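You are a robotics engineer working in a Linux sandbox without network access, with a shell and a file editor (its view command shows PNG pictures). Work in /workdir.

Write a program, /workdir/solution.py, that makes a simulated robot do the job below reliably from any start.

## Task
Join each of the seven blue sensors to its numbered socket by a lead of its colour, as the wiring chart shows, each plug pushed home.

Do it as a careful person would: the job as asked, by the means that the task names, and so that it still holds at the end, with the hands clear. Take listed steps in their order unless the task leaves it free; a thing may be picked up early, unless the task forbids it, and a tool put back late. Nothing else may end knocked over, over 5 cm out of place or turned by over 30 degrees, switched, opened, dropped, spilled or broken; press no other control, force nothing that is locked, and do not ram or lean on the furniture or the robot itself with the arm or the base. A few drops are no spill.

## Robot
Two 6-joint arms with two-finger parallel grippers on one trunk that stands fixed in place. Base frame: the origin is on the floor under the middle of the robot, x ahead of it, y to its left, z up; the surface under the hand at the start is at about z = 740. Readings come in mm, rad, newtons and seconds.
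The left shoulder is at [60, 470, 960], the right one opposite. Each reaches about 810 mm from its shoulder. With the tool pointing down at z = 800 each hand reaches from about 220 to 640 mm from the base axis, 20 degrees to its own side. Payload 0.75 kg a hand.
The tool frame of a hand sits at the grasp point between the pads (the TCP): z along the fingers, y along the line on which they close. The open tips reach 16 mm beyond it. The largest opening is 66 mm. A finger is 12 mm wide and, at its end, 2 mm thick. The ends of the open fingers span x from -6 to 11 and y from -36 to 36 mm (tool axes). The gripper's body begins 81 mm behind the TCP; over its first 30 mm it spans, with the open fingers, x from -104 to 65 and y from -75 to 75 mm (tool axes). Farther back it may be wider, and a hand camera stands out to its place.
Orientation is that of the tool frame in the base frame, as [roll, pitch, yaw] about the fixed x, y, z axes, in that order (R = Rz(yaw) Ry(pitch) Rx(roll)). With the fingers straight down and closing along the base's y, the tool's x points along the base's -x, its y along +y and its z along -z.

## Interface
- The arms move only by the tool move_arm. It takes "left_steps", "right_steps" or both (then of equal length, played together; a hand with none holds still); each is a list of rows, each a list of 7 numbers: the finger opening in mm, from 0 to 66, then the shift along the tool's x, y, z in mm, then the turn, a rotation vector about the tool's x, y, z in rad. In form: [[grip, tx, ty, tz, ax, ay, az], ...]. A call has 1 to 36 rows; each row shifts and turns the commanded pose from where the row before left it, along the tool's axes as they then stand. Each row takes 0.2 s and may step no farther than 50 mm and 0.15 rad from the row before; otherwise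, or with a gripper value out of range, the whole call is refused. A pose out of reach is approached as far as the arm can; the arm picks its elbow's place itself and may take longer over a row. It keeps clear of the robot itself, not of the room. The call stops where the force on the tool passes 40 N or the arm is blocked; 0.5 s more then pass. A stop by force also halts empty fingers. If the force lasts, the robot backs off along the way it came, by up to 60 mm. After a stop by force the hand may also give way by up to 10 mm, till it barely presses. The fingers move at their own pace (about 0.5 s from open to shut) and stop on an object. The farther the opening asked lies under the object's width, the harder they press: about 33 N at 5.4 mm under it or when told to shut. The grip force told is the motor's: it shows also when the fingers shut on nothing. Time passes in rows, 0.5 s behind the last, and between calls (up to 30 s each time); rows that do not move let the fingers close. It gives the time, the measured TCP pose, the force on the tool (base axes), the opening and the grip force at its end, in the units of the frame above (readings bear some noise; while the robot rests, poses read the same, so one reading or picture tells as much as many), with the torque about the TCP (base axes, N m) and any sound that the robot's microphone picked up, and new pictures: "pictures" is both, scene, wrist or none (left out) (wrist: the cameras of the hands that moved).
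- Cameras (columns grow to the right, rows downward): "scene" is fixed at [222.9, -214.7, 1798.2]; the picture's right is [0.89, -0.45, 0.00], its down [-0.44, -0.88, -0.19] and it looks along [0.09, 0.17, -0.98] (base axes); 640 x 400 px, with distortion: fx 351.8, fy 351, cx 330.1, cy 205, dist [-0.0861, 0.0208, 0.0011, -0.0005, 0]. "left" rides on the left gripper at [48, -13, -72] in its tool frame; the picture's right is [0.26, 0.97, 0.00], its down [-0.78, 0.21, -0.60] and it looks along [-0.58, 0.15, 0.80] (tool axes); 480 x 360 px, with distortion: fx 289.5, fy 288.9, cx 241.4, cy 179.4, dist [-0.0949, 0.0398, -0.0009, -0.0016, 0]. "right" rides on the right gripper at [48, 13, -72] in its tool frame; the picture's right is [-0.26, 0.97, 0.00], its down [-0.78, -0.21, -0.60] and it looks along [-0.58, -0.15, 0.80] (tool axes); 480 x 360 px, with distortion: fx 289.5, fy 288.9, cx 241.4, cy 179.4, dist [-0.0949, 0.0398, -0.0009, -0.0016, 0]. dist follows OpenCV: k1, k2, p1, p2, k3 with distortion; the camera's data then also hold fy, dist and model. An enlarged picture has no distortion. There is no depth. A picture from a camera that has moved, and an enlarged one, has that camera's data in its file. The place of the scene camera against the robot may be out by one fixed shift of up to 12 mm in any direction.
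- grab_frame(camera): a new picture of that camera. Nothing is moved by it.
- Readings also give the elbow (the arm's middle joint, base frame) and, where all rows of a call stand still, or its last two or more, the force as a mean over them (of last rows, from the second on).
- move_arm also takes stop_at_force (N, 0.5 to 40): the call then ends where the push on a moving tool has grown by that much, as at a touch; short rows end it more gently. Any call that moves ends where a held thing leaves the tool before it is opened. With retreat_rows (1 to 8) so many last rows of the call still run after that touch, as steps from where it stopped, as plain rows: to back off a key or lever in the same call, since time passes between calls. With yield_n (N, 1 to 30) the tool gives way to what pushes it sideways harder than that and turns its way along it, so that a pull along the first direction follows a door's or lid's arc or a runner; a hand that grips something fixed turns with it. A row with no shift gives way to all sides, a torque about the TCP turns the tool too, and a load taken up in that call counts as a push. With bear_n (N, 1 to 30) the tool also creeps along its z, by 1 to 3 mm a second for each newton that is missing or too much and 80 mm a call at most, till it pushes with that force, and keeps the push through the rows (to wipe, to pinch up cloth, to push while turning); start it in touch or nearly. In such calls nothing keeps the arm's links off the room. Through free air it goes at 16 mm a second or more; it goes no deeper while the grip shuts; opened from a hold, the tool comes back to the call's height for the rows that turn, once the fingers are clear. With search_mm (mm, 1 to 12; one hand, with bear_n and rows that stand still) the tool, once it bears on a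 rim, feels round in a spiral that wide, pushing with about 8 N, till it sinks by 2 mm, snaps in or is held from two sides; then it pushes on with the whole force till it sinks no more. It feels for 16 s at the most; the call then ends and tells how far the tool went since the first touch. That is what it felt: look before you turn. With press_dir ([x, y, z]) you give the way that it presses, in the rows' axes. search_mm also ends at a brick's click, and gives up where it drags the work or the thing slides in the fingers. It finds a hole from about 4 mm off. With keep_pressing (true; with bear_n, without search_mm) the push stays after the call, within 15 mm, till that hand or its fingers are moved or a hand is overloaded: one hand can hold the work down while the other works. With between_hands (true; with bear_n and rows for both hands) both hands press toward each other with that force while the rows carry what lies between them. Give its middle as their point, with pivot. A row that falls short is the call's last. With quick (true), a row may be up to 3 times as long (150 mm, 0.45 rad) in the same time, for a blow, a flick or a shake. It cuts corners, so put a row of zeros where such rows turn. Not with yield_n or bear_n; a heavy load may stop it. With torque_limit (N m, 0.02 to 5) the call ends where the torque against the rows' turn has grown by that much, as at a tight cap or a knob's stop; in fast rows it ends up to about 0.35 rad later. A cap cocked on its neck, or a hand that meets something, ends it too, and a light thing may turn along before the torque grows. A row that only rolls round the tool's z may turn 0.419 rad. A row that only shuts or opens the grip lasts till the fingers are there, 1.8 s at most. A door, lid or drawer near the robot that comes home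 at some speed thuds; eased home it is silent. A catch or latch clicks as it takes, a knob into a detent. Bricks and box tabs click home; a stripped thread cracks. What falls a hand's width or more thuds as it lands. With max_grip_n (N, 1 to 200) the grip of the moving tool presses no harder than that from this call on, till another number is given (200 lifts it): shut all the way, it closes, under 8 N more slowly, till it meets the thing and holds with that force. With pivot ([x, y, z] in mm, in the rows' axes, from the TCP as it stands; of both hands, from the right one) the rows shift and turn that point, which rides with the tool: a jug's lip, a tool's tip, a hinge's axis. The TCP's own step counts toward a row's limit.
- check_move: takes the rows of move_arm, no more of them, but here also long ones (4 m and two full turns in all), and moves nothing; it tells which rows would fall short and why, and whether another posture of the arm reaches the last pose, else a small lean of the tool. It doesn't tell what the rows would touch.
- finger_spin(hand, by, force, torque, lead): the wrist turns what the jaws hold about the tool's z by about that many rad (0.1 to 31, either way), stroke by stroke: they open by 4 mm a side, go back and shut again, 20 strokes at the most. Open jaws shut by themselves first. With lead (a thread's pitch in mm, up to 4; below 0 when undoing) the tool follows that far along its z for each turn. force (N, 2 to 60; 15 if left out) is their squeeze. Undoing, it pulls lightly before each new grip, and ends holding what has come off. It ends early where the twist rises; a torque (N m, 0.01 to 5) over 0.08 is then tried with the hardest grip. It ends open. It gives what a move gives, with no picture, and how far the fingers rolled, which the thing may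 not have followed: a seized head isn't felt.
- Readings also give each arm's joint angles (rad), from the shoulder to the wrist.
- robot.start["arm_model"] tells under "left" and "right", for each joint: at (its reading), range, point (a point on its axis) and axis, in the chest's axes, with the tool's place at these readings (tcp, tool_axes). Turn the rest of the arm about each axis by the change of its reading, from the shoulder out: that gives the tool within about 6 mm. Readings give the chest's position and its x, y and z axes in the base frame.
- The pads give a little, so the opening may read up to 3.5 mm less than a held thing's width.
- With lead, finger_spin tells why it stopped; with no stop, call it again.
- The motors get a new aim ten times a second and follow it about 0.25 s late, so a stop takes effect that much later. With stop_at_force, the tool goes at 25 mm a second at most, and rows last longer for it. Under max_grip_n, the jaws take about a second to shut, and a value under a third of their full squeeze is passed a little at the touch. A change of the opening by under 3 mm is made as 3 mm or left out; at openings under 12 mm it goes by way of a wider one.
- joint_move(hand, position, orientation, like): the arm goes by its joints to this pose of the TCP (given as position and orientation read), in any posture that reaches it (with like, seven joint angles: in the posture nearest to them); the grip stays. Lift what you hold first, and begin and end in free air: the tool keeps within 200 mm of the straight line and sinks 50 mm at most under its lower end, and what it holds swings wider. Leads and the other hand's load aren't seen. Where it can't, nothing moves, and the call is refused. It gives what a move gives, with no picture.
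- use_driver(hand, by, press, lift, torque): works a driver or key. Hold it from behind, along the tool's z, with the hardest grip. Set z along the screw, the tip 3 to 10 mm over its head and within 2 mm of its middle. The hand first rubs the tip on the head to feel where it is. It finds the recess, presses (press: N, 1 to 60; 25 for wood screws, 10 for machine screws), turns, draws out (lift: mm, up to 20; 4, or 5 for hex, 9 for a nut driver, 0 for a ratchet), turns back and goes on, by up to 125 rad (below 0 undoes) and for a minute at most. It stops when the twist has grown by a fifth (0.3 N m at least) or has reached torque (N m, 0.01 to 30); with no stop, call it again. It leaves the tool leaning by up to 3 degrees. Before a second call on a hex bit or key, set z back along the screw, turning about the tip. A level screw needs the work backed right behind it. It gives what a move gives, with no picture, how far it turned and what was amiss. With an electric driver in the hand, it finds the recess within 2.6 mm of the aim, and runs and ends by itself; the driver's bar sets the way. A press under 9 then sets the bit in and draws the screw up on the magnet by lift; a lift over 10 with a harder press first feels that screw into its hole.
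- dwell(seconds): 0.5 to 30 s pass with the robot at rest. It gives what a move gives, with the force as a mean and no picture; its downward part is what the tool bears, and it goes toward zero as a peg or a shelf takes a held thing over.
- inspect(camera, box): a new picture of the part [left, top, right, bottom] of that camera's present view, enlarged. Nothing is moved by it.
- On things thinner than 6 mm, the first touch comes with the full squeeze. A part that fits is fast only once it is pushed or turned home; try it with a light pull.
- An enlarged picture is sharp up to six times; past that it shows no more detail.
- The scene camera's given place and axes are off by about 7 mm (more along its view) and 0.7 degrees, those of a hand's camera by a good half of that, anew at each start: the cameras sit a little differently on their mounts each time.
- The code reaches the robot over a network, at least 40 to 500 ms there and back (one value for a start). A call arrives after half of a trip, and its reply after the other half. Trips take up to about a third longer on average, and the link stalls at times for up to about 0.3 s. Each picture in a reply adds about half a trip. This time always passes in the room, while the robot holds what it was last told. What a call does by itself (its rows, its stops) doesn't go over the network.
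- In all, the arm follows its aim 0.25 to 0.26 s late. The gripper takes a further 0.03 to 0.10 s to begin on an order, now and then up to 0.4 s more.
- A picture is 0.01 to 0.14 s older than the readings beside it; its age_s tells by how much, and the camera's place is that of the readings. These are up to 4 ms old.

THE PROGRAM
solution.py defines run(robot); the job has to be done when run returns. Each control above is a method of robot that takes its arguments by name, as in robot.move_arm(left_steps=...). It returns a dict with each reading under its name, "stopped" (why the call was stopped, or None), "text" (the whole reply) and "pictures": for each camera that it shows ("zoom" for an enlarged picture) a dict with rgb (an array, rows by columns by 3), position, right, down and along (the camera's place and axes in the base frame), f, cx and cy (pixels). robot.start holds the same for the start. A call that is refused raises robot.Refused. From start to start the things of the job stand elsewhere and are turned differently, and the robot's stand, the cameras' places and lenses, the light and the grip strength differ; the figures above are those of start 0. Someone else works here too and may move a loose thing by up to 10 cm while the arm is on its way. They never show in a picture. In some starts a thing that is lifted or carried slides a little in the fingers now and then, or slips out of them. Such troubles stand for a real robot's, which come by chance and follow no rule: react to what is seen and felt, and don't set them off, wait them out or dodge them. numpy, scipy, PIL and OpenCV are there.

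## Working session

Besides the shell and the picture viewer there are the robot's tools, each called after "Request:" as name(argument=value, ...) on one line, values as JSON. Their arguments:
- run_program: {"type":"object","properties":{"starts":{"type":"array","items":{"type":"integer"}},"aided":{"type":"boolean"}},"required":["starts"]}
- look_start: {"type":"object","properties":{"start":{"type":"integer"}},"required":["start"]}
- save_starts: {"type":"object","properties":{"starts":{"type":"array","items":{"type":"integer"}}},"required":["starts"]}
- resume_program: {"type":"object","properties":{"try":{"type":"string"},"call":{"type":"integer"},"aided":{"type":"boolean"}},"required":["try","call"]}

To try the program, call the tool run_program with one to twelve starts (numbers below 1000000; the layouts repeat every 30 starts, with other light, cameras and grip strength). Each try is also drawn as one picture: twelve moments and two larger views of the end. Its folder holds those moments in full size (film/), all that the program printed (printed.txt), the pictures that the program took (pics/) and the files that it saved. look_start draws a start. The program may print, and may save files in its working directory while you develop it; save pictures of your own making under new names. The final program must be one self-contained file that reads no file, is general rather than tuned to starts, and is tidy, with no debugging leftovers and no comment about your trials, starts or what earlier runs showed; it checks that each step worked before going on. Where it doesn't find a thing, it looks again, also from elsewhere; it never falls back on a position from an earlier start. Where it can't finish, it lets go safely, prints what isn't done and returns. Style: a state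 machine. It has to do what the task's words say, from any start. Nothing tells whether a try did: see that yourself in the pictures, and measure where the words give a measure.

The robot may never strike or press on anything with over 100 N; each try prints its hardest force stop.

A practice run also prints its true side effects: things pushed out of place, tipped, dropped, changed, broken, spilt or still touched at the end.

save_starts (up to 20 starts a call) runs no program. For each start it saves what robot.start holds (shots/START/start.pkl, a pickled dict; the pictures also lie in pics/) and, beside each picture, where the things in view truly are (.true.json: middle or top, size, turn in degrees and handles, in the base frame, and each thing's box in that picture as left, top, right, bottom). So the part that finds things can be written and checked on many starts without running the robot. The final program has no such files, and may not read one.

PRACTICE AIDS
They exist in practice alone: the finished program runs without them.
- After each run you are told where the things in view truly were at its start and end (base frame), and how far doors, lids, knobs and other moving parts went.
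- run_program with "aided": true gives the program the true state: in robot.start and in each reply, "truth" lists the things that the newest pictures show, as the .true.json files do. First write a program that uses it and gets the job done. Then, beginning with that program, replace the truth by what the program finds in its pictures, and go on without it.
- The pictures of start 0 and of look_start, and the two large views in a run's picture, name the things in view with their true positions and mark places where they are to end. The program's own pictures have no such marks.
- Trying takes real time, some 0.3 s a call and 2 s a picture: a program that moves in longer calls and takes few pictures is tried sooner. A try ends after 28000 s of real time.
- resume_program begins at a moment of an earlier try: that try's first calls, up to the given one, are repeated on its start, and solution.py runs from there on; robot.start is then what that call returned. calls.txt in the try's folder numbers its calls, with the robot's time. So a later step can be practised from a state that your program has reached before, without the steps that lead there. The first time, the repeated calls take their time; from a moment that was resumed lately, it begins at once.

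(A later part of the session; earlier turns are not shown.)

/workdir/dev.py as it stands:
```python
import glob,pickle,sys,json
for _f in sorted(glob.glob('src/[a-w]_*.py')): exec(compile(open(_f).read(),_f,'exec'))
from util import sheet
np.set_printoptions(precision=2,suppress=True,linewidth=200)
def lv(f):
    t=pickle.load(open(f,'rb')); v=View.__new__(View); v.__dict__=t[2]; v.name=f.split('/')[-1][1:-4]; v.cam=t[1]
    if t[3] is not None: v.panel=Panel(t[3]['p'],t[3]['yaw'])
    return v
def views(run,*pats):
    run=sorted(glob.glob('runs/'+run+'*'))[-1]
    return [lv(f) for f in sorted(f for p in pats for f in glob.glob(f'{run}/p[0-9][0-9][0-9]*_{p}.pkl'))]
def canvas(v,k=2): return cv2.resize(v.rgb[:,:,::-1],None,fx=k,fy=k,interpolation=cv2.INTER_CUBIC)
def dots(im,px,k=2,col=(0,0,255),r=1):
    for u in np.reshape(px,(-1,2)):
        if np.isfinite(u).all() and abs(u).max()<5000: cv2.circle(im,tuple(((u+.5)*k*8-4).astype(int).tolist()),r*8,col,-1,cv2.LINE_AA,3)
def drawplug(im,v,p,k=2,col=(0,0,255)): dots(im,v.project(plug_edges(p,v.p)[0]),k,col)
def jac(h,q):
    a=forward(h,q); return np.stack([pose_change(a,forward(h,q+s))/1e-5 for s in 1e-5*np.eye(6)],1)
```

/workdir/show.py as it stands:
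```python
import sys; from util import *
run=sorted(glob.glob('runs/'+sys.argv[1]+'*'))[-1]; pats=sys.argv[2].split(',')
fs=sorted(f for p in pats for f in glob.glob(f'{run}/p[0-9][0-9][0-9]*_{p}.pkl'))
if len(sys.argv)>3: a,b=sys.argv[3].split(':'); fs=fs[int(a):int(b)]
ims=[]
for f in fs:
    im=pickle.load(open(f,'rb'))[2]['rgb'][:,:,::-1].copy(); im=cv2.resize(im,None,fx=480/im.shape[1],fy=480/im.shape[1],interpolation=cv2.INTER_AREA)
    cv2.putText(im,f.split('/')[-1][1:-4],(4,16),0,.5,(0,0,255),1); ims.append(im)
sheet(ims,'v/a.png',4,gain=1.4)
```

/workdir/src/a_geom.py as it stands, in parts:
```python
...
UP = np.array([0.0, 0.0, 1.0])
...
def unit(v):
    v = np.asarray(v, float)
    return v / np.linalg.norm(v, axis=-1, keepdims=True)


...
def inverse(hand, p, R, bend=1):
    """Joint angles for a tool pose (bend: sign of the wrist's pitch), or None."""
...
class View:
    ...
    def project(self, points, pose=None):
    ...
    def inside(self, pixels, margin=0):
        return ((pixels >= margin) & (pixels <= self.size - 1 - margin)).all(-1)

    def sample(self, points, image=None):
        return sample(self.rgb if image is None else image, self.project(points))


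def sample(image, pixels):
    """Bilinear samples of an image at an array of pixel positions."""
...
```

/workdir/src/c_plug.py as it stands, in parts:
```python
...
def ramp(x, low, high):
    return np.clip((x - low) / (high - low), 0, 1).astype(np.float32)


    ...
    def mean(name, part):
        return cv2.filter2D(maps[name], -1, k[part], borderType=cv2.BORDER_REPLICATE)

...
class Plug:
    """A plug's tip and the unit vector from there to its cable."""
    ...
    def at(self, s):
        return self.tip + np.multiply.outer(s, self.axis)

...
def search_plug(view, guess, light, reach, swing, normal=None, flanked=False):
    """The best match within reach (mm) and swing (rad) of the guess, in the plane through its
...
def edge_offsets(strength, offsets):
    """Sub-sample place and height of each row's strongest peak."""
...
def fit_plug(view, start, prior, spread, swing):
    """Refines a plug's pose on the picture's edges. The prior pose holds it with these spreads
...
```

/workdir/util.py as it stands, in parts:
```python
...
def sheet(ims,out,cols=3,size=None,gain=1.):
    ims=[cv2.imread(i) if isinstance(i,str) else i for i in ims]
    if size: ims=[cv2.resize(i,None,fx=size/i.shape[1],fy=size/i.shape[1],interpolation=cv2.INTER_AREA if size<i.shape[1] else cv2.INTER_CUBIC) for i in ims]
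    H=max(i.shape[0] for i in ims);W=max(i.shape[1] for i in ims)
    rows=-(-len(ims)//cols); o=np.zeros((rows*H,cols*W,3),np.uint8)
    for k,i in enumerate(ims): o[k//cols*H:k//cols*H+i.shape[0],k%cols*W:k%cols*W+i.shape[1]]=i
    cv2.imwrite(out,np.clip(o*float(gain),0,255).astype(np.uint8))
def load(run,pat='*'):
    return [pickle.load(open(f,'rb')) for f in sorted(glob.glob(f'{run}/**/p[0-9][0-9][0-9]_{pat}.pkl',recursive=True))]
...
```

View /workdir/start0/pics/000_scene.png

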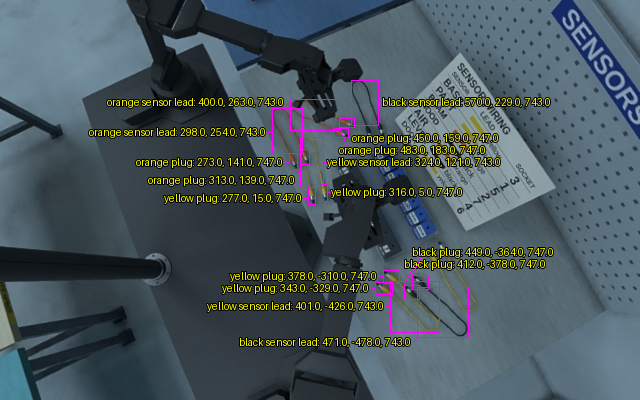

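```bash
cd /workdir; cat e6.py; ls runs; ls runs/010_start15; cat runs/010_start15/log.txt | cut -c1-220 | head -50; python show.py 010_start15 plug
```

```text
def run(robot):
    g=Rig(robot); g.setup(); h='right'; g.calibrate(h)
    T=[t for t in robot.start['truth']['things'] if t['name'].endswith('plug') and t['centre'][1]<0] if isinstance(robot.start['truth'],dict) else [t for t in robot.start['truth'] if t['name'].endswith('plug') and t['centre'][1]<0]
    for t in (T[1],T[3]):
        c=np.array(t['centre'])+g.cal.x[:3]*[1,1,0]; d=heading(np.radians(t['yaw']+90)); d*=np.sign(d[1]); az=np.arctan2(d[1],d[0]); log(t)
        for daz,a,up in ((0,35,12),(0,35,60),(0,0,25),(-50,0,25),(50,0,25),(0,-25,40)):
            R=leaning(az+np.pi+np.radians(daz),-np.radians(a)); P=c-R@[8,0,20]+[0,0,up]
            g.go(h,P,R,grip=50); g.zoomhand(h,c,2,'plug'); pickle.dump((t['name'],c,d),open(f't{g.n}.pkl','wb'))
        g.go(h,P+[0,0,60],R)
    P=g.panel.world([-150,-40,0])
    for R in (leaning(np.radians(60),np.radians(35),-1),leaning(0,0),leaning(np.radians(120),np.radians(30))):
        g.go(h,P+[0,0,850],R,grip=20); g.go(h,P+[0,0,775],R)
        for z in (762,755,750,745,740,735,730): g.go(h,P+[0,0,z],R); g.play(h,[[20,0,0,0,0,0,0]]*4)
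        for dp in ([6,0,0],[0,6,0],[-6,0,0]): g.go(h,P+[0,0,730]+dp,R); g.play(h,[[20,0,0,0,0,0,0]]*4)
        g.go(h,P+[0,0,850],R)
002_start1
004_start0
005_start0
005_start10
005_start4
005_start6
006_start0
006_start16
006_start8
007_start3
008_start3
009_start0
010_start15
010_start18
calls.txt
film
film.png
hist.pkl
log.txt
p001_all.pkl
p002_z.pkl
p003_cal.pkl
p004_cal.pkl
p005_cal.pkl
p006_cal.pkl
p007_cal.pkl
p008_plug.pkl
p009_plug.pkl
p010_plug.pkl
p011_plug.pkl
p012_plug.pkl
p013_plug.pkl
p014_plug.pkl
p015_plug.pkl
p016_plug.pkl
p017_plug.pkl
p018_plug.pkl
p019_plug.pkl
pics
printed.txt
solution.py
t10.pkl
t11.pkl
t12.pkl
t13.pkl
t14.pkl
t15.pkl
t16.pkl
t17.pkl
t18.pkl
t19.pkl
t8.pkl
t9.pkl
left 2.9 [ 329.6  598.7 1096. ] lag [-0.4  -1.3  -4.   -0.89  0.28  0.32] F [-6.0, -1.1, -5.0] gap 66.0 0.0 q [-0.45 -0.19  1.66  0.01  1.68 -0.45]
right 6.1 [ 325.7 -598.6 1094.3] lag [-4.3   1.4  -5.7   1.    0.11 -0.03] F [-5.9, 3.6, -5.2] gap 66.0 0.0 q [-0.46 -0.2   1.68  0.01  1.67 -0.46]
panel [ 514.32 -100.73    0.  ] -0.004949886815440286 13 [  0.54   0.4  -11.58   0.    -0.     0.  ] 0.04325555650257279
right 10.7 [ 442.5 -107.  1011.4] lag [-1.32 -0.61  0.64  0.04  0.2   0.34] F [-9.8, -9.6, -5.3] gap 66.0 0.0 q [ 0.77  0.58  0.89 -0.04  1.6   0.5 ]
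cal 13 [-17.11   1.41  -0.13   3.76   0.95  -1.95] 0.12242338688317042 chi 5.259471386642165
right 13.1 [ 470.52 -132.97  945.55] lag [ 1.13  2.55  3.35  0.17 -0.07  0.01] F [3.3, 3.2, 2.3] gap 66.0 0.0 q [ 0.67  0.58  1.12 -0.03  1.3  -0.16]
cal 11 [-1.05 -0.72 -0.44 -0.21  0.06  0.18] 0.09523363249755361 chi 1.016437637342376
right 15.8 [ 506.51 -195.45  923.39] lag [-0.64  0.36  1.17 -0.09  0.2  -0.24] F [-11.1, -4.7, -1.1] gap 66.0 0.0 q [ 0.41  0.57  1.26  0.38  1.2  -1.34]
cal 12 [ -1.81 -44.06  -1.4   -0.21  -0.3    0.22] 0.7320151777352426 chi 460.1927057630364
right 20.2 [433.69 -74.17 893.82] lag [-0.21  0.11  0.36  0.24  0.28  0.33] F [-6.9, -9.1, 0.1] gap 66.0 0.0 q [ 0.97  0.66  1.22 -0.59  1.16  1.39]
cal 10 [-0.46  1.44 -0.1  -0.26 -0.17 -0.03] 0.14977437238693836 chi 1.0769058375957068
right 23.3 [ 446.83 -152.39  859.09] lag [-0.2   0.53 -7.27 -0.96  0.6   0.46] F [7.8, 6.3, -3.9] gap 66.0 0.1 q [ 0.67  0.38  1.92  0.09  0.19 -0.21]
cal 8 [-0.55  0.37 -0.49 -0.12 -0.21  0.23] 0.18068433676957443 chi 1.5839270509126322
[-13.65  -4.76  -1.25   0.11   0.02  -0.62   0.     0.     0.     0.     0.     0.     0.     0.     0.     0.     0.     0.    -0.11  -0.03  -0.     2.58  -1.57   1.54   2.53   0.29  -0.11  -0.39
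  -0.05   0.03]
{'name': 'yellow plug', 'centre': [384.0, -268.0, 747.0], 'size': [15.0, 15.0, 51.0], 'yaw': 2.0, 'tilt': 90, 'foot_top_z': [740.0, 755.0]}
right 28.5 [ 374.31 -284.58  775.79] lag [ 3.27  6.19  4.84  0.44 -0.94  0.43] F [1.1, 0.2, 2.8] gap 50.0 0.0 q [0.22 0.48 2.14 1.01 0.74 0.81]
right 30.0 [ 371.73 -289.37  813.14] lag [ 0.68  1.58 -5.54  0.4   0.32 -0.23] F [5.7, 3.0, -5.5] gap 50.0 0.1 q [0.21 0.36 2.14 0.9  0.81 0.97]
right 32.3 [ 370.16 -277.89  794.93] lag [-0.64  2.89  2.79  0.94  0.05 -0.46] F [-6.2, -3.3, 2.9] gap 50.0 0.0 q [ 0.54  0.4   1.98 -0.03  0.78  2.03]
right 34.9 [ 366.82 -275.33  793.47] lag [ 2.33  2.8   1.39  0.47  0.02 -0.12] F [4.0, 1.7, 0.1] gap 50.0 0.0 q [ 0.55  0.4   1.98 -0.04  0.78  2.92]
right 38.8 [ 373.97 -274.9   793.39] lag [-2.76  2.81  1.29  0.61 -0.27  0.1 ] F [-7.2, -3.7, 1.2] gap 50.0 0.1 q [ 0.54  0.41  1.96 -0.04  0.79  1.16]
right 41.7 [ 369.32 -269.87  810.95] lag [-1.09  1.61  2.31  0.88  0.11  0.11] F [-6.1, -4.8, 2.1] gap 50.0 0.0 q [ 0.73  0.53  1.75 -0.4   1.19  2.41]
right 43.3 [ 369.11 -271.7   858.49] lag [-1.12 -0.12 -9.99 -0.49  0.78  0.03] F [0.8, -0.7, -5.1] gap 50.0 0.0 q [ 0.73  0.45  1.71 -0.39  1.34  2.37]
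{'name': 'black plug', 'centre': [521.0, -385.0, 747.0], 'size': [15.0, 15.0, 51.0], 'yaw': 3.0, 'tilt': 90, 'foot_top_z': [740.0, 755.0]}
right 45.9 [ 507.69 -406.89  771.95] lag [-0.65  0.92  1.14  0.49  0.11 -0.24] F [-9.8, 1.2, 2.7] gap 50.0 0.0 q [-0.1   0.76  1.53  0.66  1.11  0.97]
right 47.6 [ 505.49 -404.36  807.48] lag [ -2.95   3.45 -11.17   0.85   1.25  -0.13] F [6.1, -0.6, -6.5] gap 50.0 0.1 q [-0.09  0.69  1.53  0.64  1.18  1.04]
right 49.8 [ 503.9  -393.34  786.51] lag [-4.04  4.39 -5.57  1.13  1.18 -0.02] F [-4.5, -0.4, -1.0] gap 50.0 0.0 q [ 0.17  0.65  1.55 -0.02  0.99  1.63]
right 52.6 [ 499.69 -391.17  782.72] lag [-1.89  3.99 -9.27  0.49  1.23  0.29] F [8.6, 0.9, -4.6] gap 50.0 0.0 q [ 0.18  0.65  1.57 -0.03  0.98  2.52]
right 56.8 [ 513.32 -389.63  792.04] lag [-0.52  4.94 -0.07  0.81  0.25 -0.2 ] F [-9.2, -1.5, 2.0] gap 50.0 0.1 q [ 0.18  0.66  1.51 -0.03  1.01  0.78]
right 59.7 [ 506.14 -384.66  807.39] lag [-1.26  3.83 -1.31  1.07  0.12  0.25] F [-9.7, -3.6, 2.3] gap 50.0 0.1 q [ 0.36  0.69  1.45 -0.48  1.19  2.04]
right 61.3 [ 502.92 -386.71  853.57] lag [ -4.27   1.76 -14.94   0.03   1.79  -0.05] F [1.0, 0.6, -5.3] gap 50.0 0.1 q [ 0.36  0.62  1.41 -0.47  1.33  1.99]
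right 64.1 [ 362.29 -138.09  846.76] lag [-1.82  1.69 -3.24 -0.42  0.53  0.58] F [6.6, 5.9, -4.9] gap 20.1 0.0 q [0.73 0.3  2.07 0.73 0.3  2.08]
right 65.5 [ 364.55 -135.58  781.52] lag [ 0.19  4.21  6.38  0.75 -0.13  0.49] F [-1.3, -2.2, 3.0] gap 20.1 0.1 q [0.73 0.48 2.09 1.66 0.23 1.13]
right 66.6 [ 364.89 -137.51  767.5 ] lag [ 0.68  2.45  5.45  0.28 -0.52  0.26] F [-1.0, -1.0, 4.4] gap 20.1 0.1 q [0.73 0.52 2.09 1.85 0.22 0.93]
right 68.2 [ 365.04 -137.16  767.55] lag [ 0.88  2.85  5.55  0.49 -0.47 -0.04] F [-1.3, -0.7, 3.0] gap 20.1 0.2 q [0.73 0.52 2.09 1.87 0.22 0.92]
right 69.1 [ 363.67 -138.08  759.49] lag [-0.58  1.82  4.4   0.2  -0.14  0.2 ] F [-3.2, -0.7, 3.9] gap 20.1 0.1 q [0.73 0.54 2.09 1.92 0.23 0.86]
right 70.8 [ 363.77 -137.98  759.39] lag [-0.48  1.92  4.3   0.22 -0.1   0.12] F [-1.9, -1.5, 3.8] gap 20.1 0.0 q [0.73 0.54 2.09 1.92 0.23 0.87]
right 71.8 [ 362.92 -138.78  754.26] lag [-1.37  1.08  4.15  0.05 -0.    0.25] F [-3.1, -3.2, 4.5] gap 20.1 0.1 q [0.73 0.56 2.09 1.97 0.23 0.82]
right 73.5 [ 363.21 -138.5   754.25] lag [-1.07  1.38  4.15  0.05 -0.    0.13] F [-2.8, -1.8, 4.9] gap 20.1 0.0 q [0.73 0.56 2.09 1.97 0.23 0.82]
right 74.4 [ 363.7  -138.69  751.84] lag [-0.64  1.16  6.71  0.15 -0.17  0.34] F [-7.4, -8.3, 13.6] gap 20.2 0.9 q [0.73 0.57 2.09 2.01 0.24 0.77]
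right 76.0 [ 363.85 -138.63  751.81] lag [-0.44  1.26  6.71  0.26 -0.22  0.22] F [-7.4, -8.2, 12.7] gap 20.2 0.7 q [0.73 0.57 2.09 2.02 0.24 0.76]
right 77.1 [ 365.79 -138.09  751.84] lag [ 1.5   1.86 11.79  0.65 -1.02  0.66] F [-15.3, -17.9, 27.1] gap 20.7 2.4 q [0.73 0.57 2.09 2.08 0.25 0.69]
right 78.7 [ 365.95 -137.92  751.71] lag [ 1.7   2.06 11.69  0.79 -0.98  0.44] F [-13.4, -15.1, 23.5] gap 20.7 2.0 q [0.73 0.57 2.09 2.09 0.25 0.68]
STOP stopped in row 1 (right hand): the force on the tool passed its limit at 43 N (the readings are from after the stop); the commanded pose is now the measured one ['stops so far: 1, the hardest at 43 N', 'stopped in r
right 79.8 [ 366.09 -137.27  751.66] lag [ 1.76  2.67 16.57  0.94 -1.08  0.36] F [-4.6, -2.5, 4.9] gap 20.4 1.3 q [0.73 0.57 2.09 2.11 0.25 0.66]
STOP None ['stops so far: 1, the hardest at 43 N']
right 81.4 [ 365.97 -137.17  751.75] lag [ 1.66  2.77 16.67  0.91 -1.16  0.41] F [-1.9, -2.9, 2.9] gap 20.2 0.4 q [0.73 0.57 2.09 2.12 0.25 0.66]
STOP None ['stops so far: 1, the hardest at 43 N']
right 82.4 [ 367.2  -137.09  751.64] lag [ 2.92  2.89 21.57  0.93 -1.69  0.45] F [-6.8, -7.0, 12.1] gap 20.2 0.8 q [0.73 0.57 2.09 2.16 0.25 0.61]
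STOP None ['stops so far: 1, the hardest at 43 N']
```

View /workdir/v/a.png

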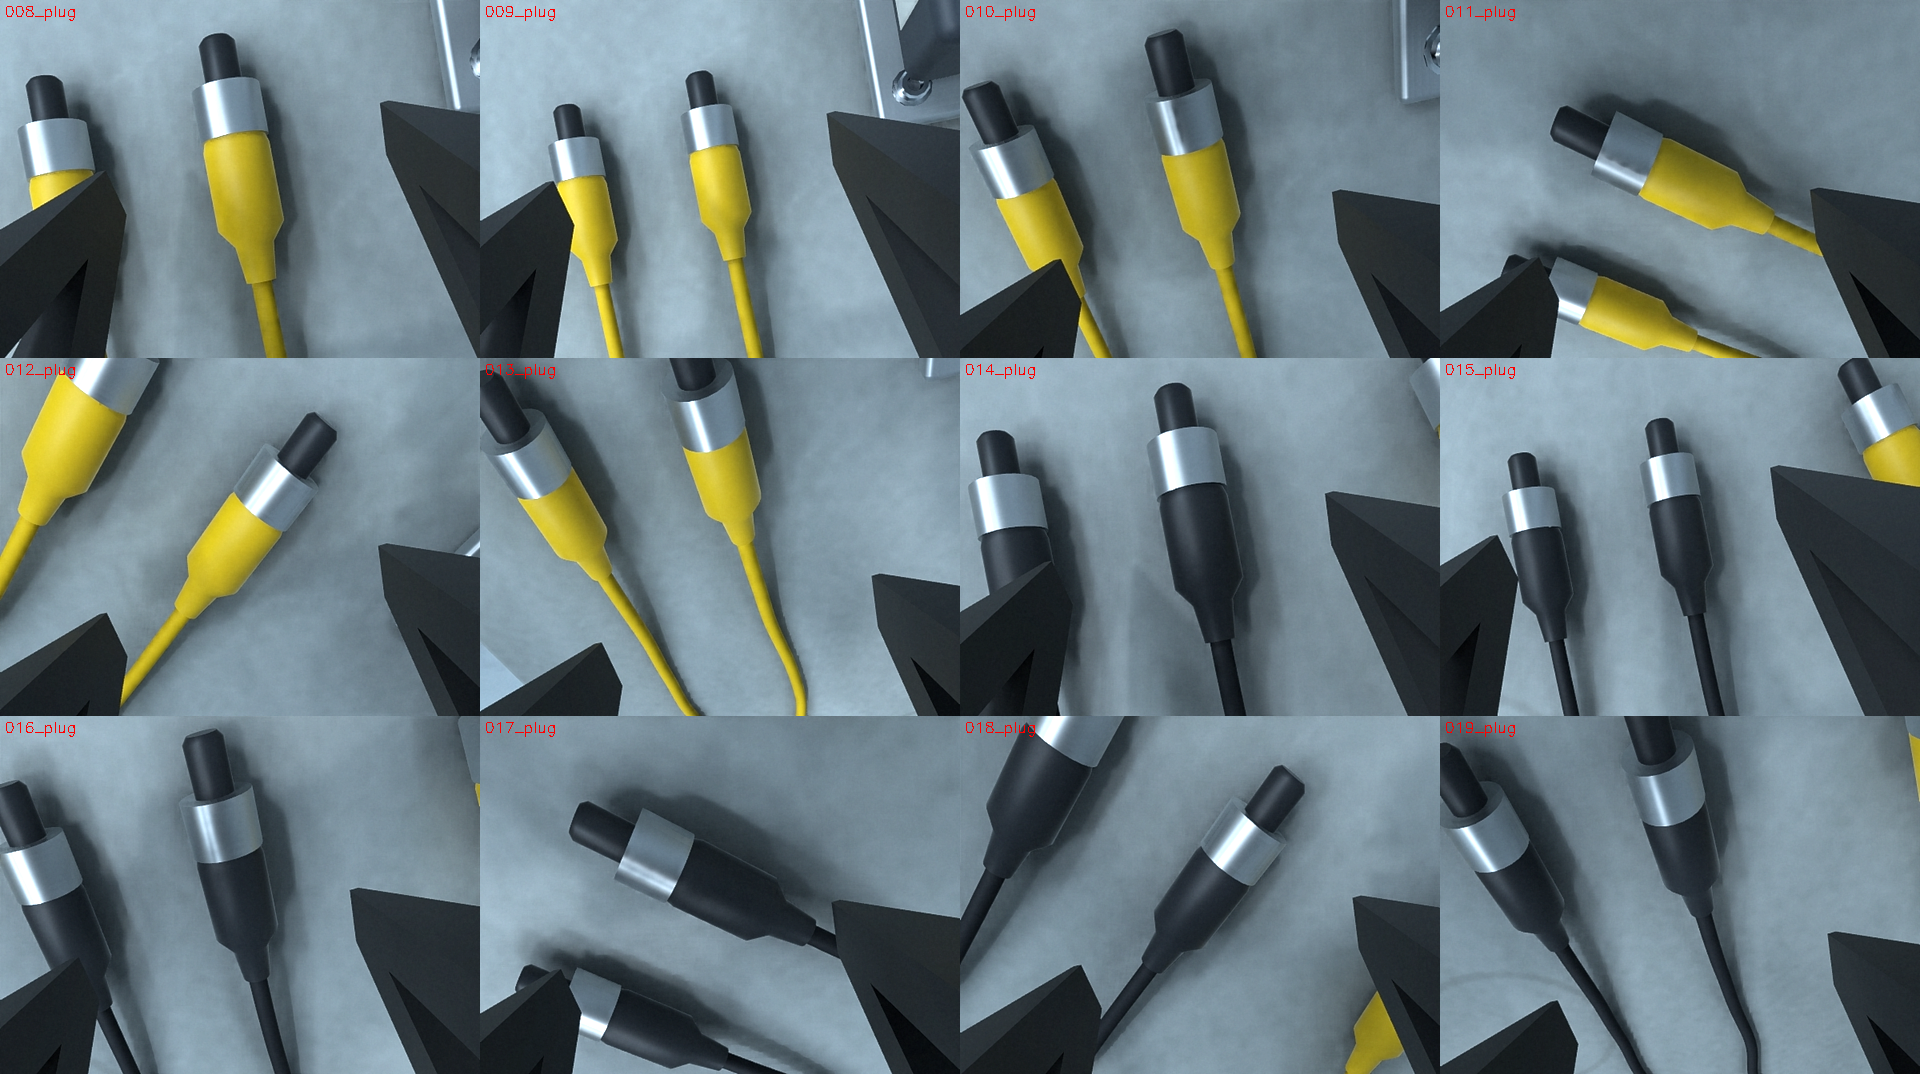

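```bash
cd /workdir; cat > fit5.py <<'E'
from dev import *
for run in ('009_start0','010_start15'):
    H=pickle.load(open(f'runs/{run}/hist.pkl','rb')); X=[];Y=[]
    for h,cmd,rd,q,F,T,tr,st in H:
        if st: break
        if h!='right': continue
        qc=inverse(h,*cmd,np.sign(q[4])); J=jac(h,q); J[:3]/=1000
        X.append(qc-q); Y.append(-J.T@np.r_[F,T])
    X=np.array(X);Y=np.array(Y)
    if run.startswith('009'): X=X[:-4];Y=Y[:-4]
    for j in range(6):
        A=np.c_[X[:,j],np.ones(len(X))]; c=np.linalg.lstsq(A,Y[:,j],rcond=None)[0]
        print(run,j,c,'res',(A@c-Y[:,j]).std().round(3),'range',Y[:,j].min().round(2),Y[:,j].max().round(2),'lag',(X[:,j].min()*1e3).round(1),(X[:,j].max()*1e3).round(1))
E
python fit5.py; cat > fit6.py <<'E'
from dev import *
V=views('010_start15','plug'); 
ims=[]
for v in V:
    n=int(v.name[:3]); name,c,d=pickle.load(open(f'runs/010_start15/t{n}.pkl','rb'))
    g=Plug(name.split()[0],c+d*25.5,-d); light=np.median(v.rgb.reshape(-1,3),0)
    p=search_plug(v,g,light,15,.3,UP); p=fit_plug(v,p,p,5,.3); p=fit_plug(v,p,p,5,.3)
    v.plug=p; print(n,p.tip,p.axis,p.score,np.linalg.norm(p.at(25)-v.p).round(1))
for S in (V[:6],V[6:]):
    for s in (0,25,50):
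        A=np.zeros((3,3));b=np.zeros(3)
        for v in S:
            r=unit(v.plug.at(s)-v.p); M=np.eye(3)-np.outer(r,r); A+=M; b+=M@v.p
        P=np.linalg.solve(A,b); print(s,P,np.array([np.linalg.norm(P-v.p)/np.linalg.norm(v.plug.at(s)-v.p) for v in S])*100)
E
python fit6.py
```

```text
8 [ 369.31 -241.03  745.35] [ 0.01 -1.   -0.01] 0.9746835443037974 122.4
9 [ 368.88 -240.89  744.62] [ 0.01 -1.   -0.02] 0.9746835443037974 160.7
10 [ 369.5  -242.9   741.74] [ 0.02 -1.    0.03] 0.9113924050632911 131.8
11 [ 370.46 -242.28  744.49] [ 0.01 -1.   -0.  ] 1.0 130.4
12 [ 369.53 -243.34  742.77] [ 0.01 -1.    0.01] 0.9873417721518988 130.9
13 [ 370.25 -245.17  743.76] [ 0.01 -1.   -0.04] 0.7088607594936709 138.0
14 [ 506.76 -356.16  745.06] [ 0.02 -1.   -0.02] 0.9620253164556962 119.8
15 [ 506.47 -356.25  744.34] [ 0.02 -1.   -0.02] 0.9746835443037974 155.0
16 [ 506.39 -358.43  741.89] [ 0.03 -1.    0.02] 0.9113924050632911 124.7
17 [ 507.39 -357.57  744.53] [ 0.02 -1.   -0.01] 0.9746835443037974 118.2
18 [ 506.66 -358.84  742.6 ] [ 0.03 -1.   -0.  ] 0.9240506329113924 130.6
19 [ 506.84 -362.35  741.61] [ 0.02 -1.   -0.03] 0.7721518987341772 137.8
0 [ 369.9  -242.46  747.5 ] [98.01 98.01 95.46 97.97 96.4  96.41]
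25 [ 370.15 -266.82  746.53] [98.75 98.41 96.82 98.59 97.22 96.38]
50 [ 370.41 -291.53  745.57] [99.47 98.78 98.07 99.15 98.01 96.56]
0 [ 507.06 -358.    748.09] [97.23 97.42 94.78 97.24 95.77 93.81]
25 [ 507.58 -382.18  746.93] [97.88 97.85 96.18 98.02 96.51 94.32]
50 [ 508.12 -406.67  745.95] [98.38 98.15 97.31 98.56 97.12 94.84]Traceback (most recent call last):
  File "/workdir/fit5.py", line 3, in <module>
    H=pickle.load(open(f'runs/{run}/hist.pkl','rb')); X=[];Y=[]
                  ~~~~^^^^^^^^^^^^^^^^^^^^^^^^^^^^^
FileNotFoundError: [Errno 2] No such file or directory: 'runs/009_start0/hist.pkl'
```

```bash
cd /workdir; sed -i "s/('009_start0','010_start15')/('010_start15',)/" fit5.py; python fit5.py; cat >> fit6.py <<'E'
ims=[]
for v in (V[0],V[2],V[5],V[6],V[8],V[9]):
    p=v.plug; im=canvas(v,4); drawplug(im,v,p,4); c=((v.project(p.at(25))+.5)*4).astype(int)
    im=cv2.copyMakeBorder(im,600,600,600,600,0); c+=600
    ims.append(im[c[1]-520:c[1]+560,c[0]-300:c[0]+300] if v is not V[9] else im[c[1]-300:c[1]+300,c[0]-520:c[0]+560].transpose(1,0,2))
sheet(ims[:3]+ims[4:5],'v/a.png',4,size=480,gain=1.5)
E
python fit6.py >/dev/null
```

```text
010_start15 0 [1.41 0.01] res 0.423 range -1.14 0.86 lag -13.5 12.1
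010_start15 1 [106.42   0.28] res 1.37 range -2.17 7.29 lag -28.0 30.3
010_start15 2 [150.97  -0.85] res 1.333 range -3.78 2.23 lag -29.6 21.4
010_start15 3 [ 6.5  -0.02] res 0.22 range -0.54 0.53 lag -27.6 48.4
010_start15 4 [-51.98  -0.29] res 1.095 range -2.64 1.79 lag -12.6 11.5
010_start15 5 [-1.82  0.01] res 0.039 range -0.05 0.11 lag -46.2 17.3
```

View /workdir/v/a.png

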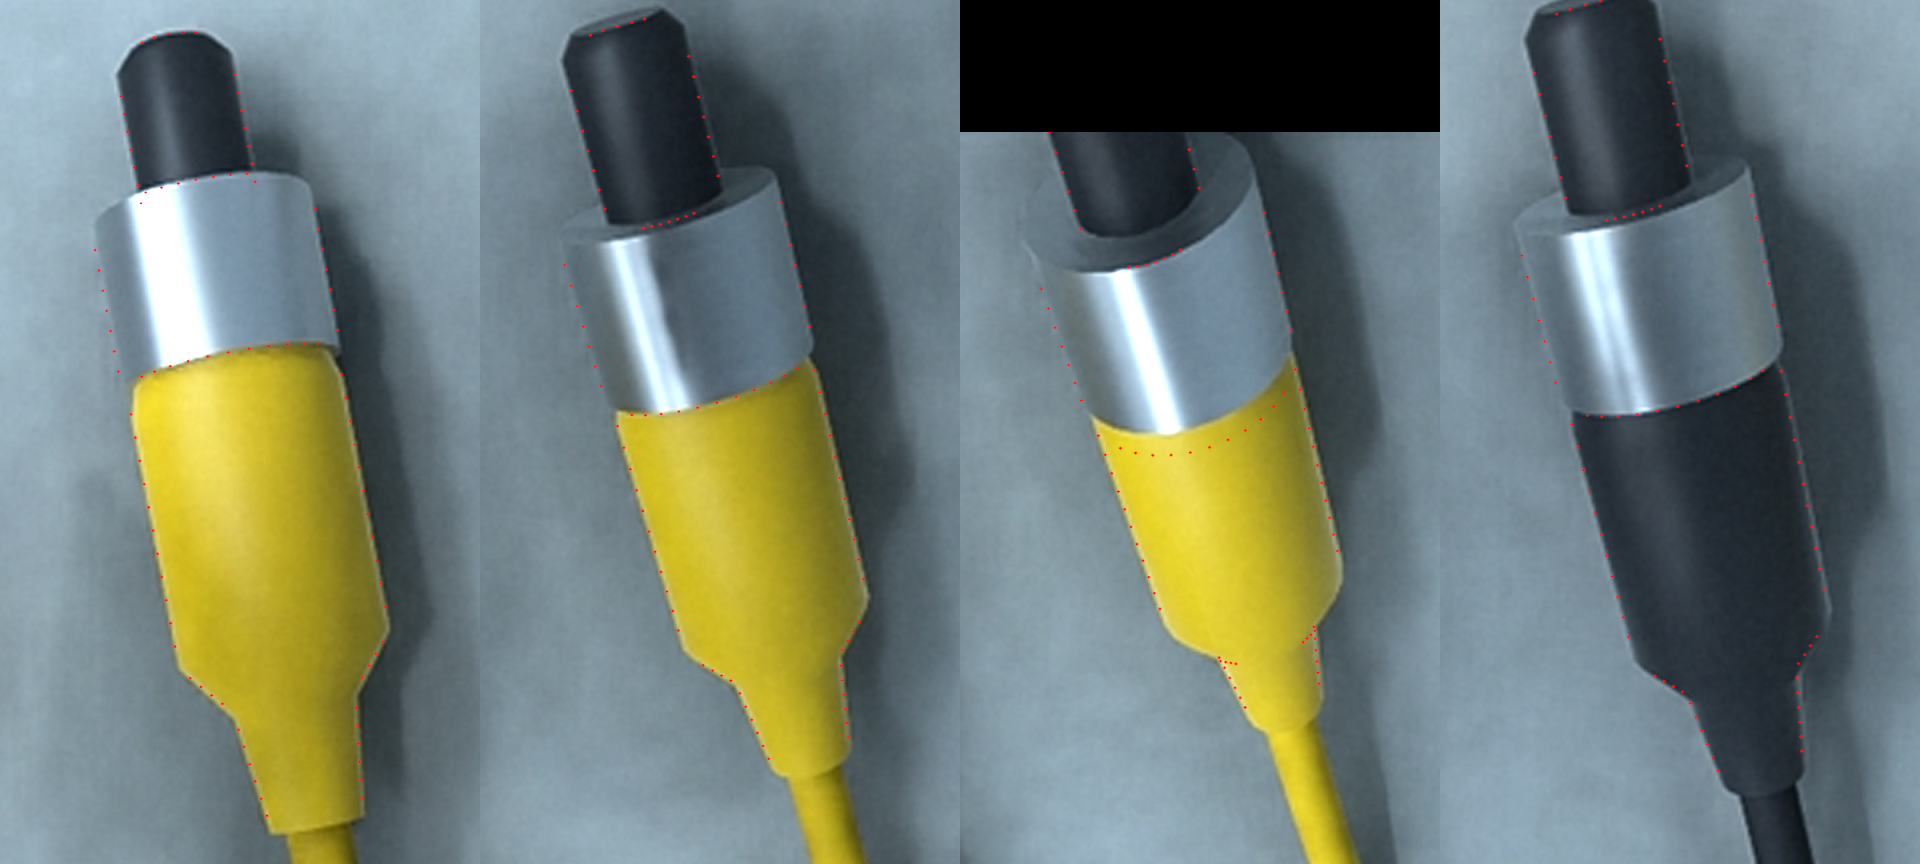

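```bash
cd /workdir; cat > fit5.py <<'E'
from dev import *
H=pickle.load(open(f'runs/010_start15/hist.pkl','rb'))
for h,cmd,rd,q,F,T,tr,st in H:
    if h!='right': continue
    qc=inverse(h,*cmd,np.sign(q[4])); J=jac(h,q); J[:3]/=1000
    print((qc-q)*1e3,-J.T@np.r_[F,T],F,T)
    if st: break
E
python fit5.py | cut -c1-200
```

```text
[ 12.11  10.37 -29.57 -14.95   9.61  10.03] [-0.18 -0.4  -2.52  0.   -1.15 -0.02] [-5.9, 3.6, -5.2] [-0.19, -0.14, -0.02]
[ 0.38  4.76 -5.86 -3.45 -0.73  6.  ] [ 0.05 -1.92 -3.78 -0.12 -2.64  0.05] [-9.8, -9.6, -5.3] [0.18, -0.06, 0.06]
[ -1.93  -6.07  21.45  -1.43 -12.64  -1.21] [-0.3   1.14  1.65 -0.01  0.8   0.04] [3.3, 3.2, 2.3] [-0.15, 0.1, 0.03]
[-1.42  1.3   2.16  1.71 -4.75 -8.47] [-0.78 -0.9  -3.32  0.34 -2.2  -0.02] [-11.1, -4.7, -1.1] [-0.02, -0.19, -0.1]
[ 1.95  3.9  -3.6  -6.95  5.56  8.18] [ 0.79 -0.54 -2.84 -0.54 -2.06 -0.03] [-6.9, -9.1, 0.1] [0.16, 0.05, 0.05]
[ -1.54 -18.72  10.3   12.3  -10.21  -3.  ] [-0.07 -1.14  2.08  0.02  0.93  0.04] [7.8, 6.3, -3.9] [-0.11, 0.15, 0.06]
[-13.48   8.38   8.77  -8.04  -0.21   1.13] [ 0.12  1.32  1.05 -0.15  0.15  0.1 ] [1.1, 0.2, 2.8] [-0.17, -0.16, 0.02]
[ -0.4  -20.51   3.3  -20.15   5.36  17.27] [ 0.22 -0.89  1.61 -0.42  1.32 -0.04] [5.7, 3.0, -5.5] [-0.05, -0.14, -0.14]
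[  0.39   8.33  -1.28 -20.92   0.85   7.49] [-0.06  0.08 -2.19 -0.12 -1.27 -0.04] [-6.2, -3.3, 2.9] [0.11, -0.1, -0.04]
[  0.69  -2.53  11.75 -10.38  -5.01   6.25] [ 0.27  0.57  1.64  0.02  0.68 -0.04] [4.0, 1.7, 0.1] [-0.03, 0.19, -0.05]
[ -6.51   9.88 -11.66  -9.    11.43   1.36] [-0.2  -0.65 -2.88 -0.04 -1.39  0.03] [-7.2, -3.7, 1.2] [0.07, -0.22, 0.04]
[  0.56  11.55  -5.46 -11.4    6.55   8.93] [ 0.4  -0.13 -2.33 -0.46 -1.36 -0.04] [-6.1, -4.8, 2.1] [0.24, -0.04, -0.02]
[ -0.49 -23.97  -1.33  -1.73   9.28  -2.33] [ 0.34 -1.72 -0.75 -0.05  0.54 -0.04] [0.8, -0.7, -5.1] [0.08, -0.17, 0.05]
[ 1.37  2.24 -4.07 -9.36 -2.78  2.43] [-1.14 -0.52 -2.93  0.53 -1.79  0.01] [-9.8, 1.2, 2.7] [-0.15, -0.11, -0.05]
[ -2.05 -27.33  -0.84 -15.44   1.54   6.73] [ 0.85 -1.77  0.95  0.07  1.77 -0.03] [6.1, -0.6, -6.5] [-0.02, -0.19, -0.16]
[ -0.9  -11.21  -1.11 -27.61  -4.28  14.87] [-0.16 -1.   -1.68 -0.13 -0.65  0.01] [-4.5, -0.4, -1.0] [0.12, -0.22, 0.01]
[ -3.94 -25.81  11.33 -15.    -4.96  10.22] [ 0.22 -0.58  2.23  0.07  1.79  0.03] [8.6, 0.9, -4.6] [0.08, -0.01, 0.03]
[ -4.16  -2.01   3.93 -17.81  -3.66   2.43] [ 0.01 -0.38 -2.71 -0.12 -1.65 -0.03] [-9.2, -1.5, 2.0] [0.11, -0.21, -0.03]
[ -1.84   3.8   -5.7  -16.95  11.47   8.07] [ 0.86 -0.28 -2.82 -0.45 -1.88 -0.05] [-9.7, -3.6, 2.3] [0.21, -0.11, 0.01]
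[ -2.2  -28.    -3.87 -11.98   3.43   0.66] [-0.26 -2.17 -0.74 -0.38  0.63 -0.01] [1.0, 0.6, -5.3] [0.05, -0.14, 0.06]
[ -3.76 -10.18   7.36  11.9   -9.92  -8.18] [ 0.29 -1.29  1.81 -0.05  0.92  0.06] [6.6, 5.9, -4.9] [-0.06, 0.04, 0.08]
[ -2.13  11.34   5.63  35.13  -9.63 -34.91] [ 0.06  0.95 -0.2   0.09 -0.25  0.07] [-1.3, -2.2, 3.0] [0.12, 0.11, 0.19]
[ -3.6   12.1    1.23  13.39   2.47 -11.64] [ 0.04  1.68  0.47  0.   -0.01  0.04] [-1.0, -1.0, 4.4] [-0.21, -0.08, -0.07]
[-4.11 11.54  0.95 -4.14  1.66 -0.53] [-0.21  1.05  0.11  0.08 -0.04  0.08] [-1.3, -0.7, 3.0] [-0.19, -0.08, -0.01]
[ -3.48  11.39  -0.71  26.44   1.61 -27.63] [-0.82  1.17 -0.27  0.1  -0.27  0.06] [-3.2, -0.7, 3.9] [-0.19, -0.09, -0.05]
[ -3.6   10.88  -0.13  26.2    1.84 -29.13] [-0.15  1.18 -0.15  0.11  0.04  0.09] [-1.9, -1.5, 3.8] [-0.25, -0.1, -0.03]
[ -3.23  12.65  -2.88  37.14   2.65 -37.53] [-0.03  1.1  -0.83  0.15  0.1   0.07] [-3.1, -3.2, 4.5] [-0.19, -0.08, -0.02]
[ -3.91  12.09  -1.51  35.87   4.14 -38.64] [-0.36  1.53 -0.23  0.1  -0.13  0.07] [-2.8, -1.8, 4.9] [-0.19, -0.09, -0.03]
[ -1.86  19.3   -3.81  48.42   3.42 -46.17] [ 0.06  3.75 -1.57  0.21 -0.13  0.04] [-7.4, -8.3, 13.6] [-0.26, 0.1, 0.03]
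[ -1.93  18.85  -4.36  35.36   2.43 -35.01] [-0.03  3.35 -1.76  0.29 -0.07  0.1 ] [-7.4, -8.2, 12.7] [-0.28, 0.08, 0.09]
[  0.96  30.31  -7.65  23.54  -1.47 -11.24] [ 0.17  7.29 -3.61  0.51 -0.33  0.11] [-15.3, -17.9, 27.1] [-0.3, 0.36, 0.28]
[ 0.75 29.42 -7.74 12.09 -2.66 -4.19] [ 0.09  6.38 -3.03  0.37 -0.27  0.04] [-13.4, -15.1, 23.5] [-0.29, 0.26, 0.12]
[ -0.46  43.49 -11.09  34.02   1.86 -29.56] [-0.73  1.13 -1.03  0.06 -0.28 -0.09] [-4.6, -2.5, 4.9] [-0.03, 0.1, -0.05]
```

```bash
cd /workdir; cat > fit7.py <<'E'
from dev import *
import dev
V=views('010_start15','plug'); V=[v for i,v in enumerate(V)]
# parameters: s of tip end, nut end, body end, cone end, plug end; radii tip face, tip, nut, body, cone end, sleeve end
P0=np.array([10.5,21.5,40,43.8,51.5,2.8,3.85,7.3,7.05,4.1,3.1])
def edges(plug,eye,P):
    s1,s2,s3,s4,s5,r0,r1,r2,r3,r4,r5=P
    OUT=(((1.5,r1),(s1-2,r1)),((s1,r2),(s2,r2)),((s2+2,r3),(s3,r3)),((s3,r3),(s4,r4)),((s4,r4),(s5,r5)))
    a, w = plug.axis, eye - plug.tip
    level = w @ a; distance = np.linalg.norm(w - level * a); front = (w - level * a) / distance; side = np.cross(a, front)
    points, outward, parts = [], [], []
    for part, ((s0, ra), (sb, rb)) in enumerate(OUT):
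        t = np.linspace(0, 1, (7, 7, 11, 4, 6)[part] + 2)[1:-1]
        s, r, slope = s0 + t * (sb - s0), ra + t * (rb - ra), (rb - ra) / (sb - s0)
        cos = np.clip((r + slope * (level - s)) / distance, -0.95, 0.95)
        for sign in (-1, 1):
            radial = cos[:, None] * front + sign * np.sqrt(1 - cos ** 2)[:, None] * side
            points.append(plug.at(s) + r[:, None] * radial); outward.append(unit(radial - slope * a)); parts += [part] * len(t)
    rings = ((0.0, r0, 0.7, 1 if level>0 else -1, 7), (s1, r2, 0.45, 1, 7), (s2, r2, 0.9, 1, 11))
    for part, (s, r, span, near, count) in enumerate(rings, 5):
        t = np.linspace(-span, span, count)
        points.append(plug.at(s) + r * (near * np.cos(t)[:, None] * front + np.sin(t)[:, None] * side))
        outward.append(np.tile(-a, (count, 1))); parts += [part] * count
    return np.vstack(points), np.vstack(outward), np.array(parts)
for v in V:
    n=int(v.name[:3]); name,c,d=pickle.load(open(f'runs/010_start15/t{n}.pkl','rb'))
    v.col=name.split()[0]
def plug_of(x,col): return Plug(col,x[:3],[x[3],-1,x[4]])
X=np.r_[P0,[369.9,-242.4,747.5,.01,-.02],[507.06,-358,748,.02,-.02],np.zeros(36)]
def model(X,i):
    v=V[i]; p=plug_of(X[11+5*(i//6):][:5],v.col); p.tip=p.tip+X[21+3*i:][:3]
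    return edges(p,v.p,X[:11])
for it,reach in enumerate((2,1.5,1,.6,.5,.5)):
    T=[]
    for i,v in enumerate(V):
        image=np.sqrt(cv2.GaussianBlur(v.rgb.astype(np.float32),(0,0),.7)+4)
        points,outward,parts=model(X,i); pixels=v.project(points); normals=unit(v.project(points+.05*outward)-pixels)
        per=v.f[0]/np.linalg.norm(points.mean(0)-v.p); span=reach*per; offsets=np.arange(-span,span+.1,.5)
        line=pixels[:,None]+offsets[:,None]*normals[:,None]
        step=sample(image,line+.7*normals[:,None])-sample(image,line-.7*normals[:,None]); strength=np.linalg.norm(step,axis=2)
        dark=np.isin(parts,(0,5))|(np.isin(parts,(2,3,4,7))&(v.col=='black')); strength[dark]=np.maximum(step[dark].sum(2),0)/3**.5
        strength[parts==6]=np.maximum(-step[parts==6].sum(2),0)/3**.5
        if v.col!='black':
            c=np.isin(parts,(2,3,4,7)); strength[c]=np.maximum(step[c]@np.float32([-.8,0,.8]),0)
        f,hh=edge_offsets(strength*(1-.3*(offsets/span)**2),offsets)
        T.append((pixels+f[:,None]*normals,normals,ramp(hh,.35,1.2)*v.inside(pixels,3)*np.where(parts==1,.3,1)/per,parts))
    def res(X):
        return np.concatenate([((V[i].project(model(X,i)[0])-t)*n).sum(1)*w/.08 for i,(t,n,w,_) in enumerate(T)]+[X[21:]/.35*.7])
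    X=least_squares(res,X,loss='cauchy',f_scale=1.5,max_nfev=8).x; print(X[:21])
print(X[21:].reshape(-1,3).T)
for i,(t,n,w,parts) in enumerate(T):
    r=((V[i].project(model(X,i)[0])-t)*n).sum(1)*w
    print(i,np.array([np.median(r[parts==k]) for k in range(8)]))
E
python fit7.py
```

```text
[  10.36   21.36   39.99   43.8    51.51    2.81    3.76    7.31    7.03    4.15    3.16  369.84 -242.36  747.5     0.01   -0.05  507.02 -357.75  747.93    0.01   -0.12]
[  10.24   21.27   40.19   44.06   51.5     2.87    3.75    7.21    6.92    4.01    3.08  369.65 -242.28  747.43    0.01   -0.03  507.04 -357.67  747.71    0.02   -0.07]
[  10.3    21.34   40.25   44.1    51.49    2.84    3.76    7.09    6.87    4.      3.02  369.84 -242.31  747.13    0.01   -0.02  506.99 -357.69  747.38    0.03    0.03]
[  10.31   21.36   40.25   44.1    51.5     2.84    3.76    7.1     6.89    4.      3.03  369.84 -242.3   747.12    0.01   -0.02  506.99 -357.71  747.39    0.02   -0.02]
[  10.52   21.52   40.23   44.16   51.49    3.09    3.78    7.22    6.88    3.94    3.06  369.86 -242.18  747.11    0.01   -0.    506.98 -357.67  747.13    0.02   -0.01]
[  10.6    21.65   40.42   44.39   51.      3.24    3.8     7.3     6.92    3.94    3.17  369.67 -242.04  746.37    0.01    0.    506.86 -357.61  746.16    0.02   -0.  ]
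[[-0.2  -0.55  0.25  1.42 -0.86  0.79  0.09 -0.19 -0.14  1.09 -0.88  0.29]
 [ 0.28  0.31  0.09 -0.45 -0.81  0.11  0.51  0.43  0.21 -0.19 -0.71 -0.41]
 [ 0.47  0.35 -0.23 -0.06 -0.45 -0.02  0.44  0.32 -0.03 -0.06 -0.31 -0.28]]
0 [ 0.03 -0.01 -0.04  0.04 -0.04  0.03 -0.02  0.  ]
1 [-0.    0.   -0.02  0.05 -0.01 -0.   -0.03  0.04]
2 [ 0.03 -0.01 -0.01 -0.01  0.01 -0.01  0.03 -0.03]
3 [-0.01  0.01 -0.01  0.03 -0.01 -0.02  0.01  0.02]
4 [-0.01 -0.   -0.02 -0.03 -0.    0.27 -0.04 -0.02]
5 [ 0.    0.   -0.01 -0.   -0.01  0.    0.03 -0.05]
6 [ 0.   -0.   -0.02  0.03 -0.    0.   -0.02  0.01]
7 [ 0.    0.    0.01  0.02  0.01 -0.02 -0.04  0.03]
8 [ 0.   -0.02  0.04 -0.    0.04 -0.05  0.05  0.  ]
9 [-0.02  0.    0.01  0.02  0.01 -0.03  0.03  0.01]
10 [-0.02 -0.01  0.02 -0.06  0.03  0.15 -0.06 -0.02]
11 [-0.   -0.01  0.05 -0.1   0.06  0.   -0.02 -0.01]
```

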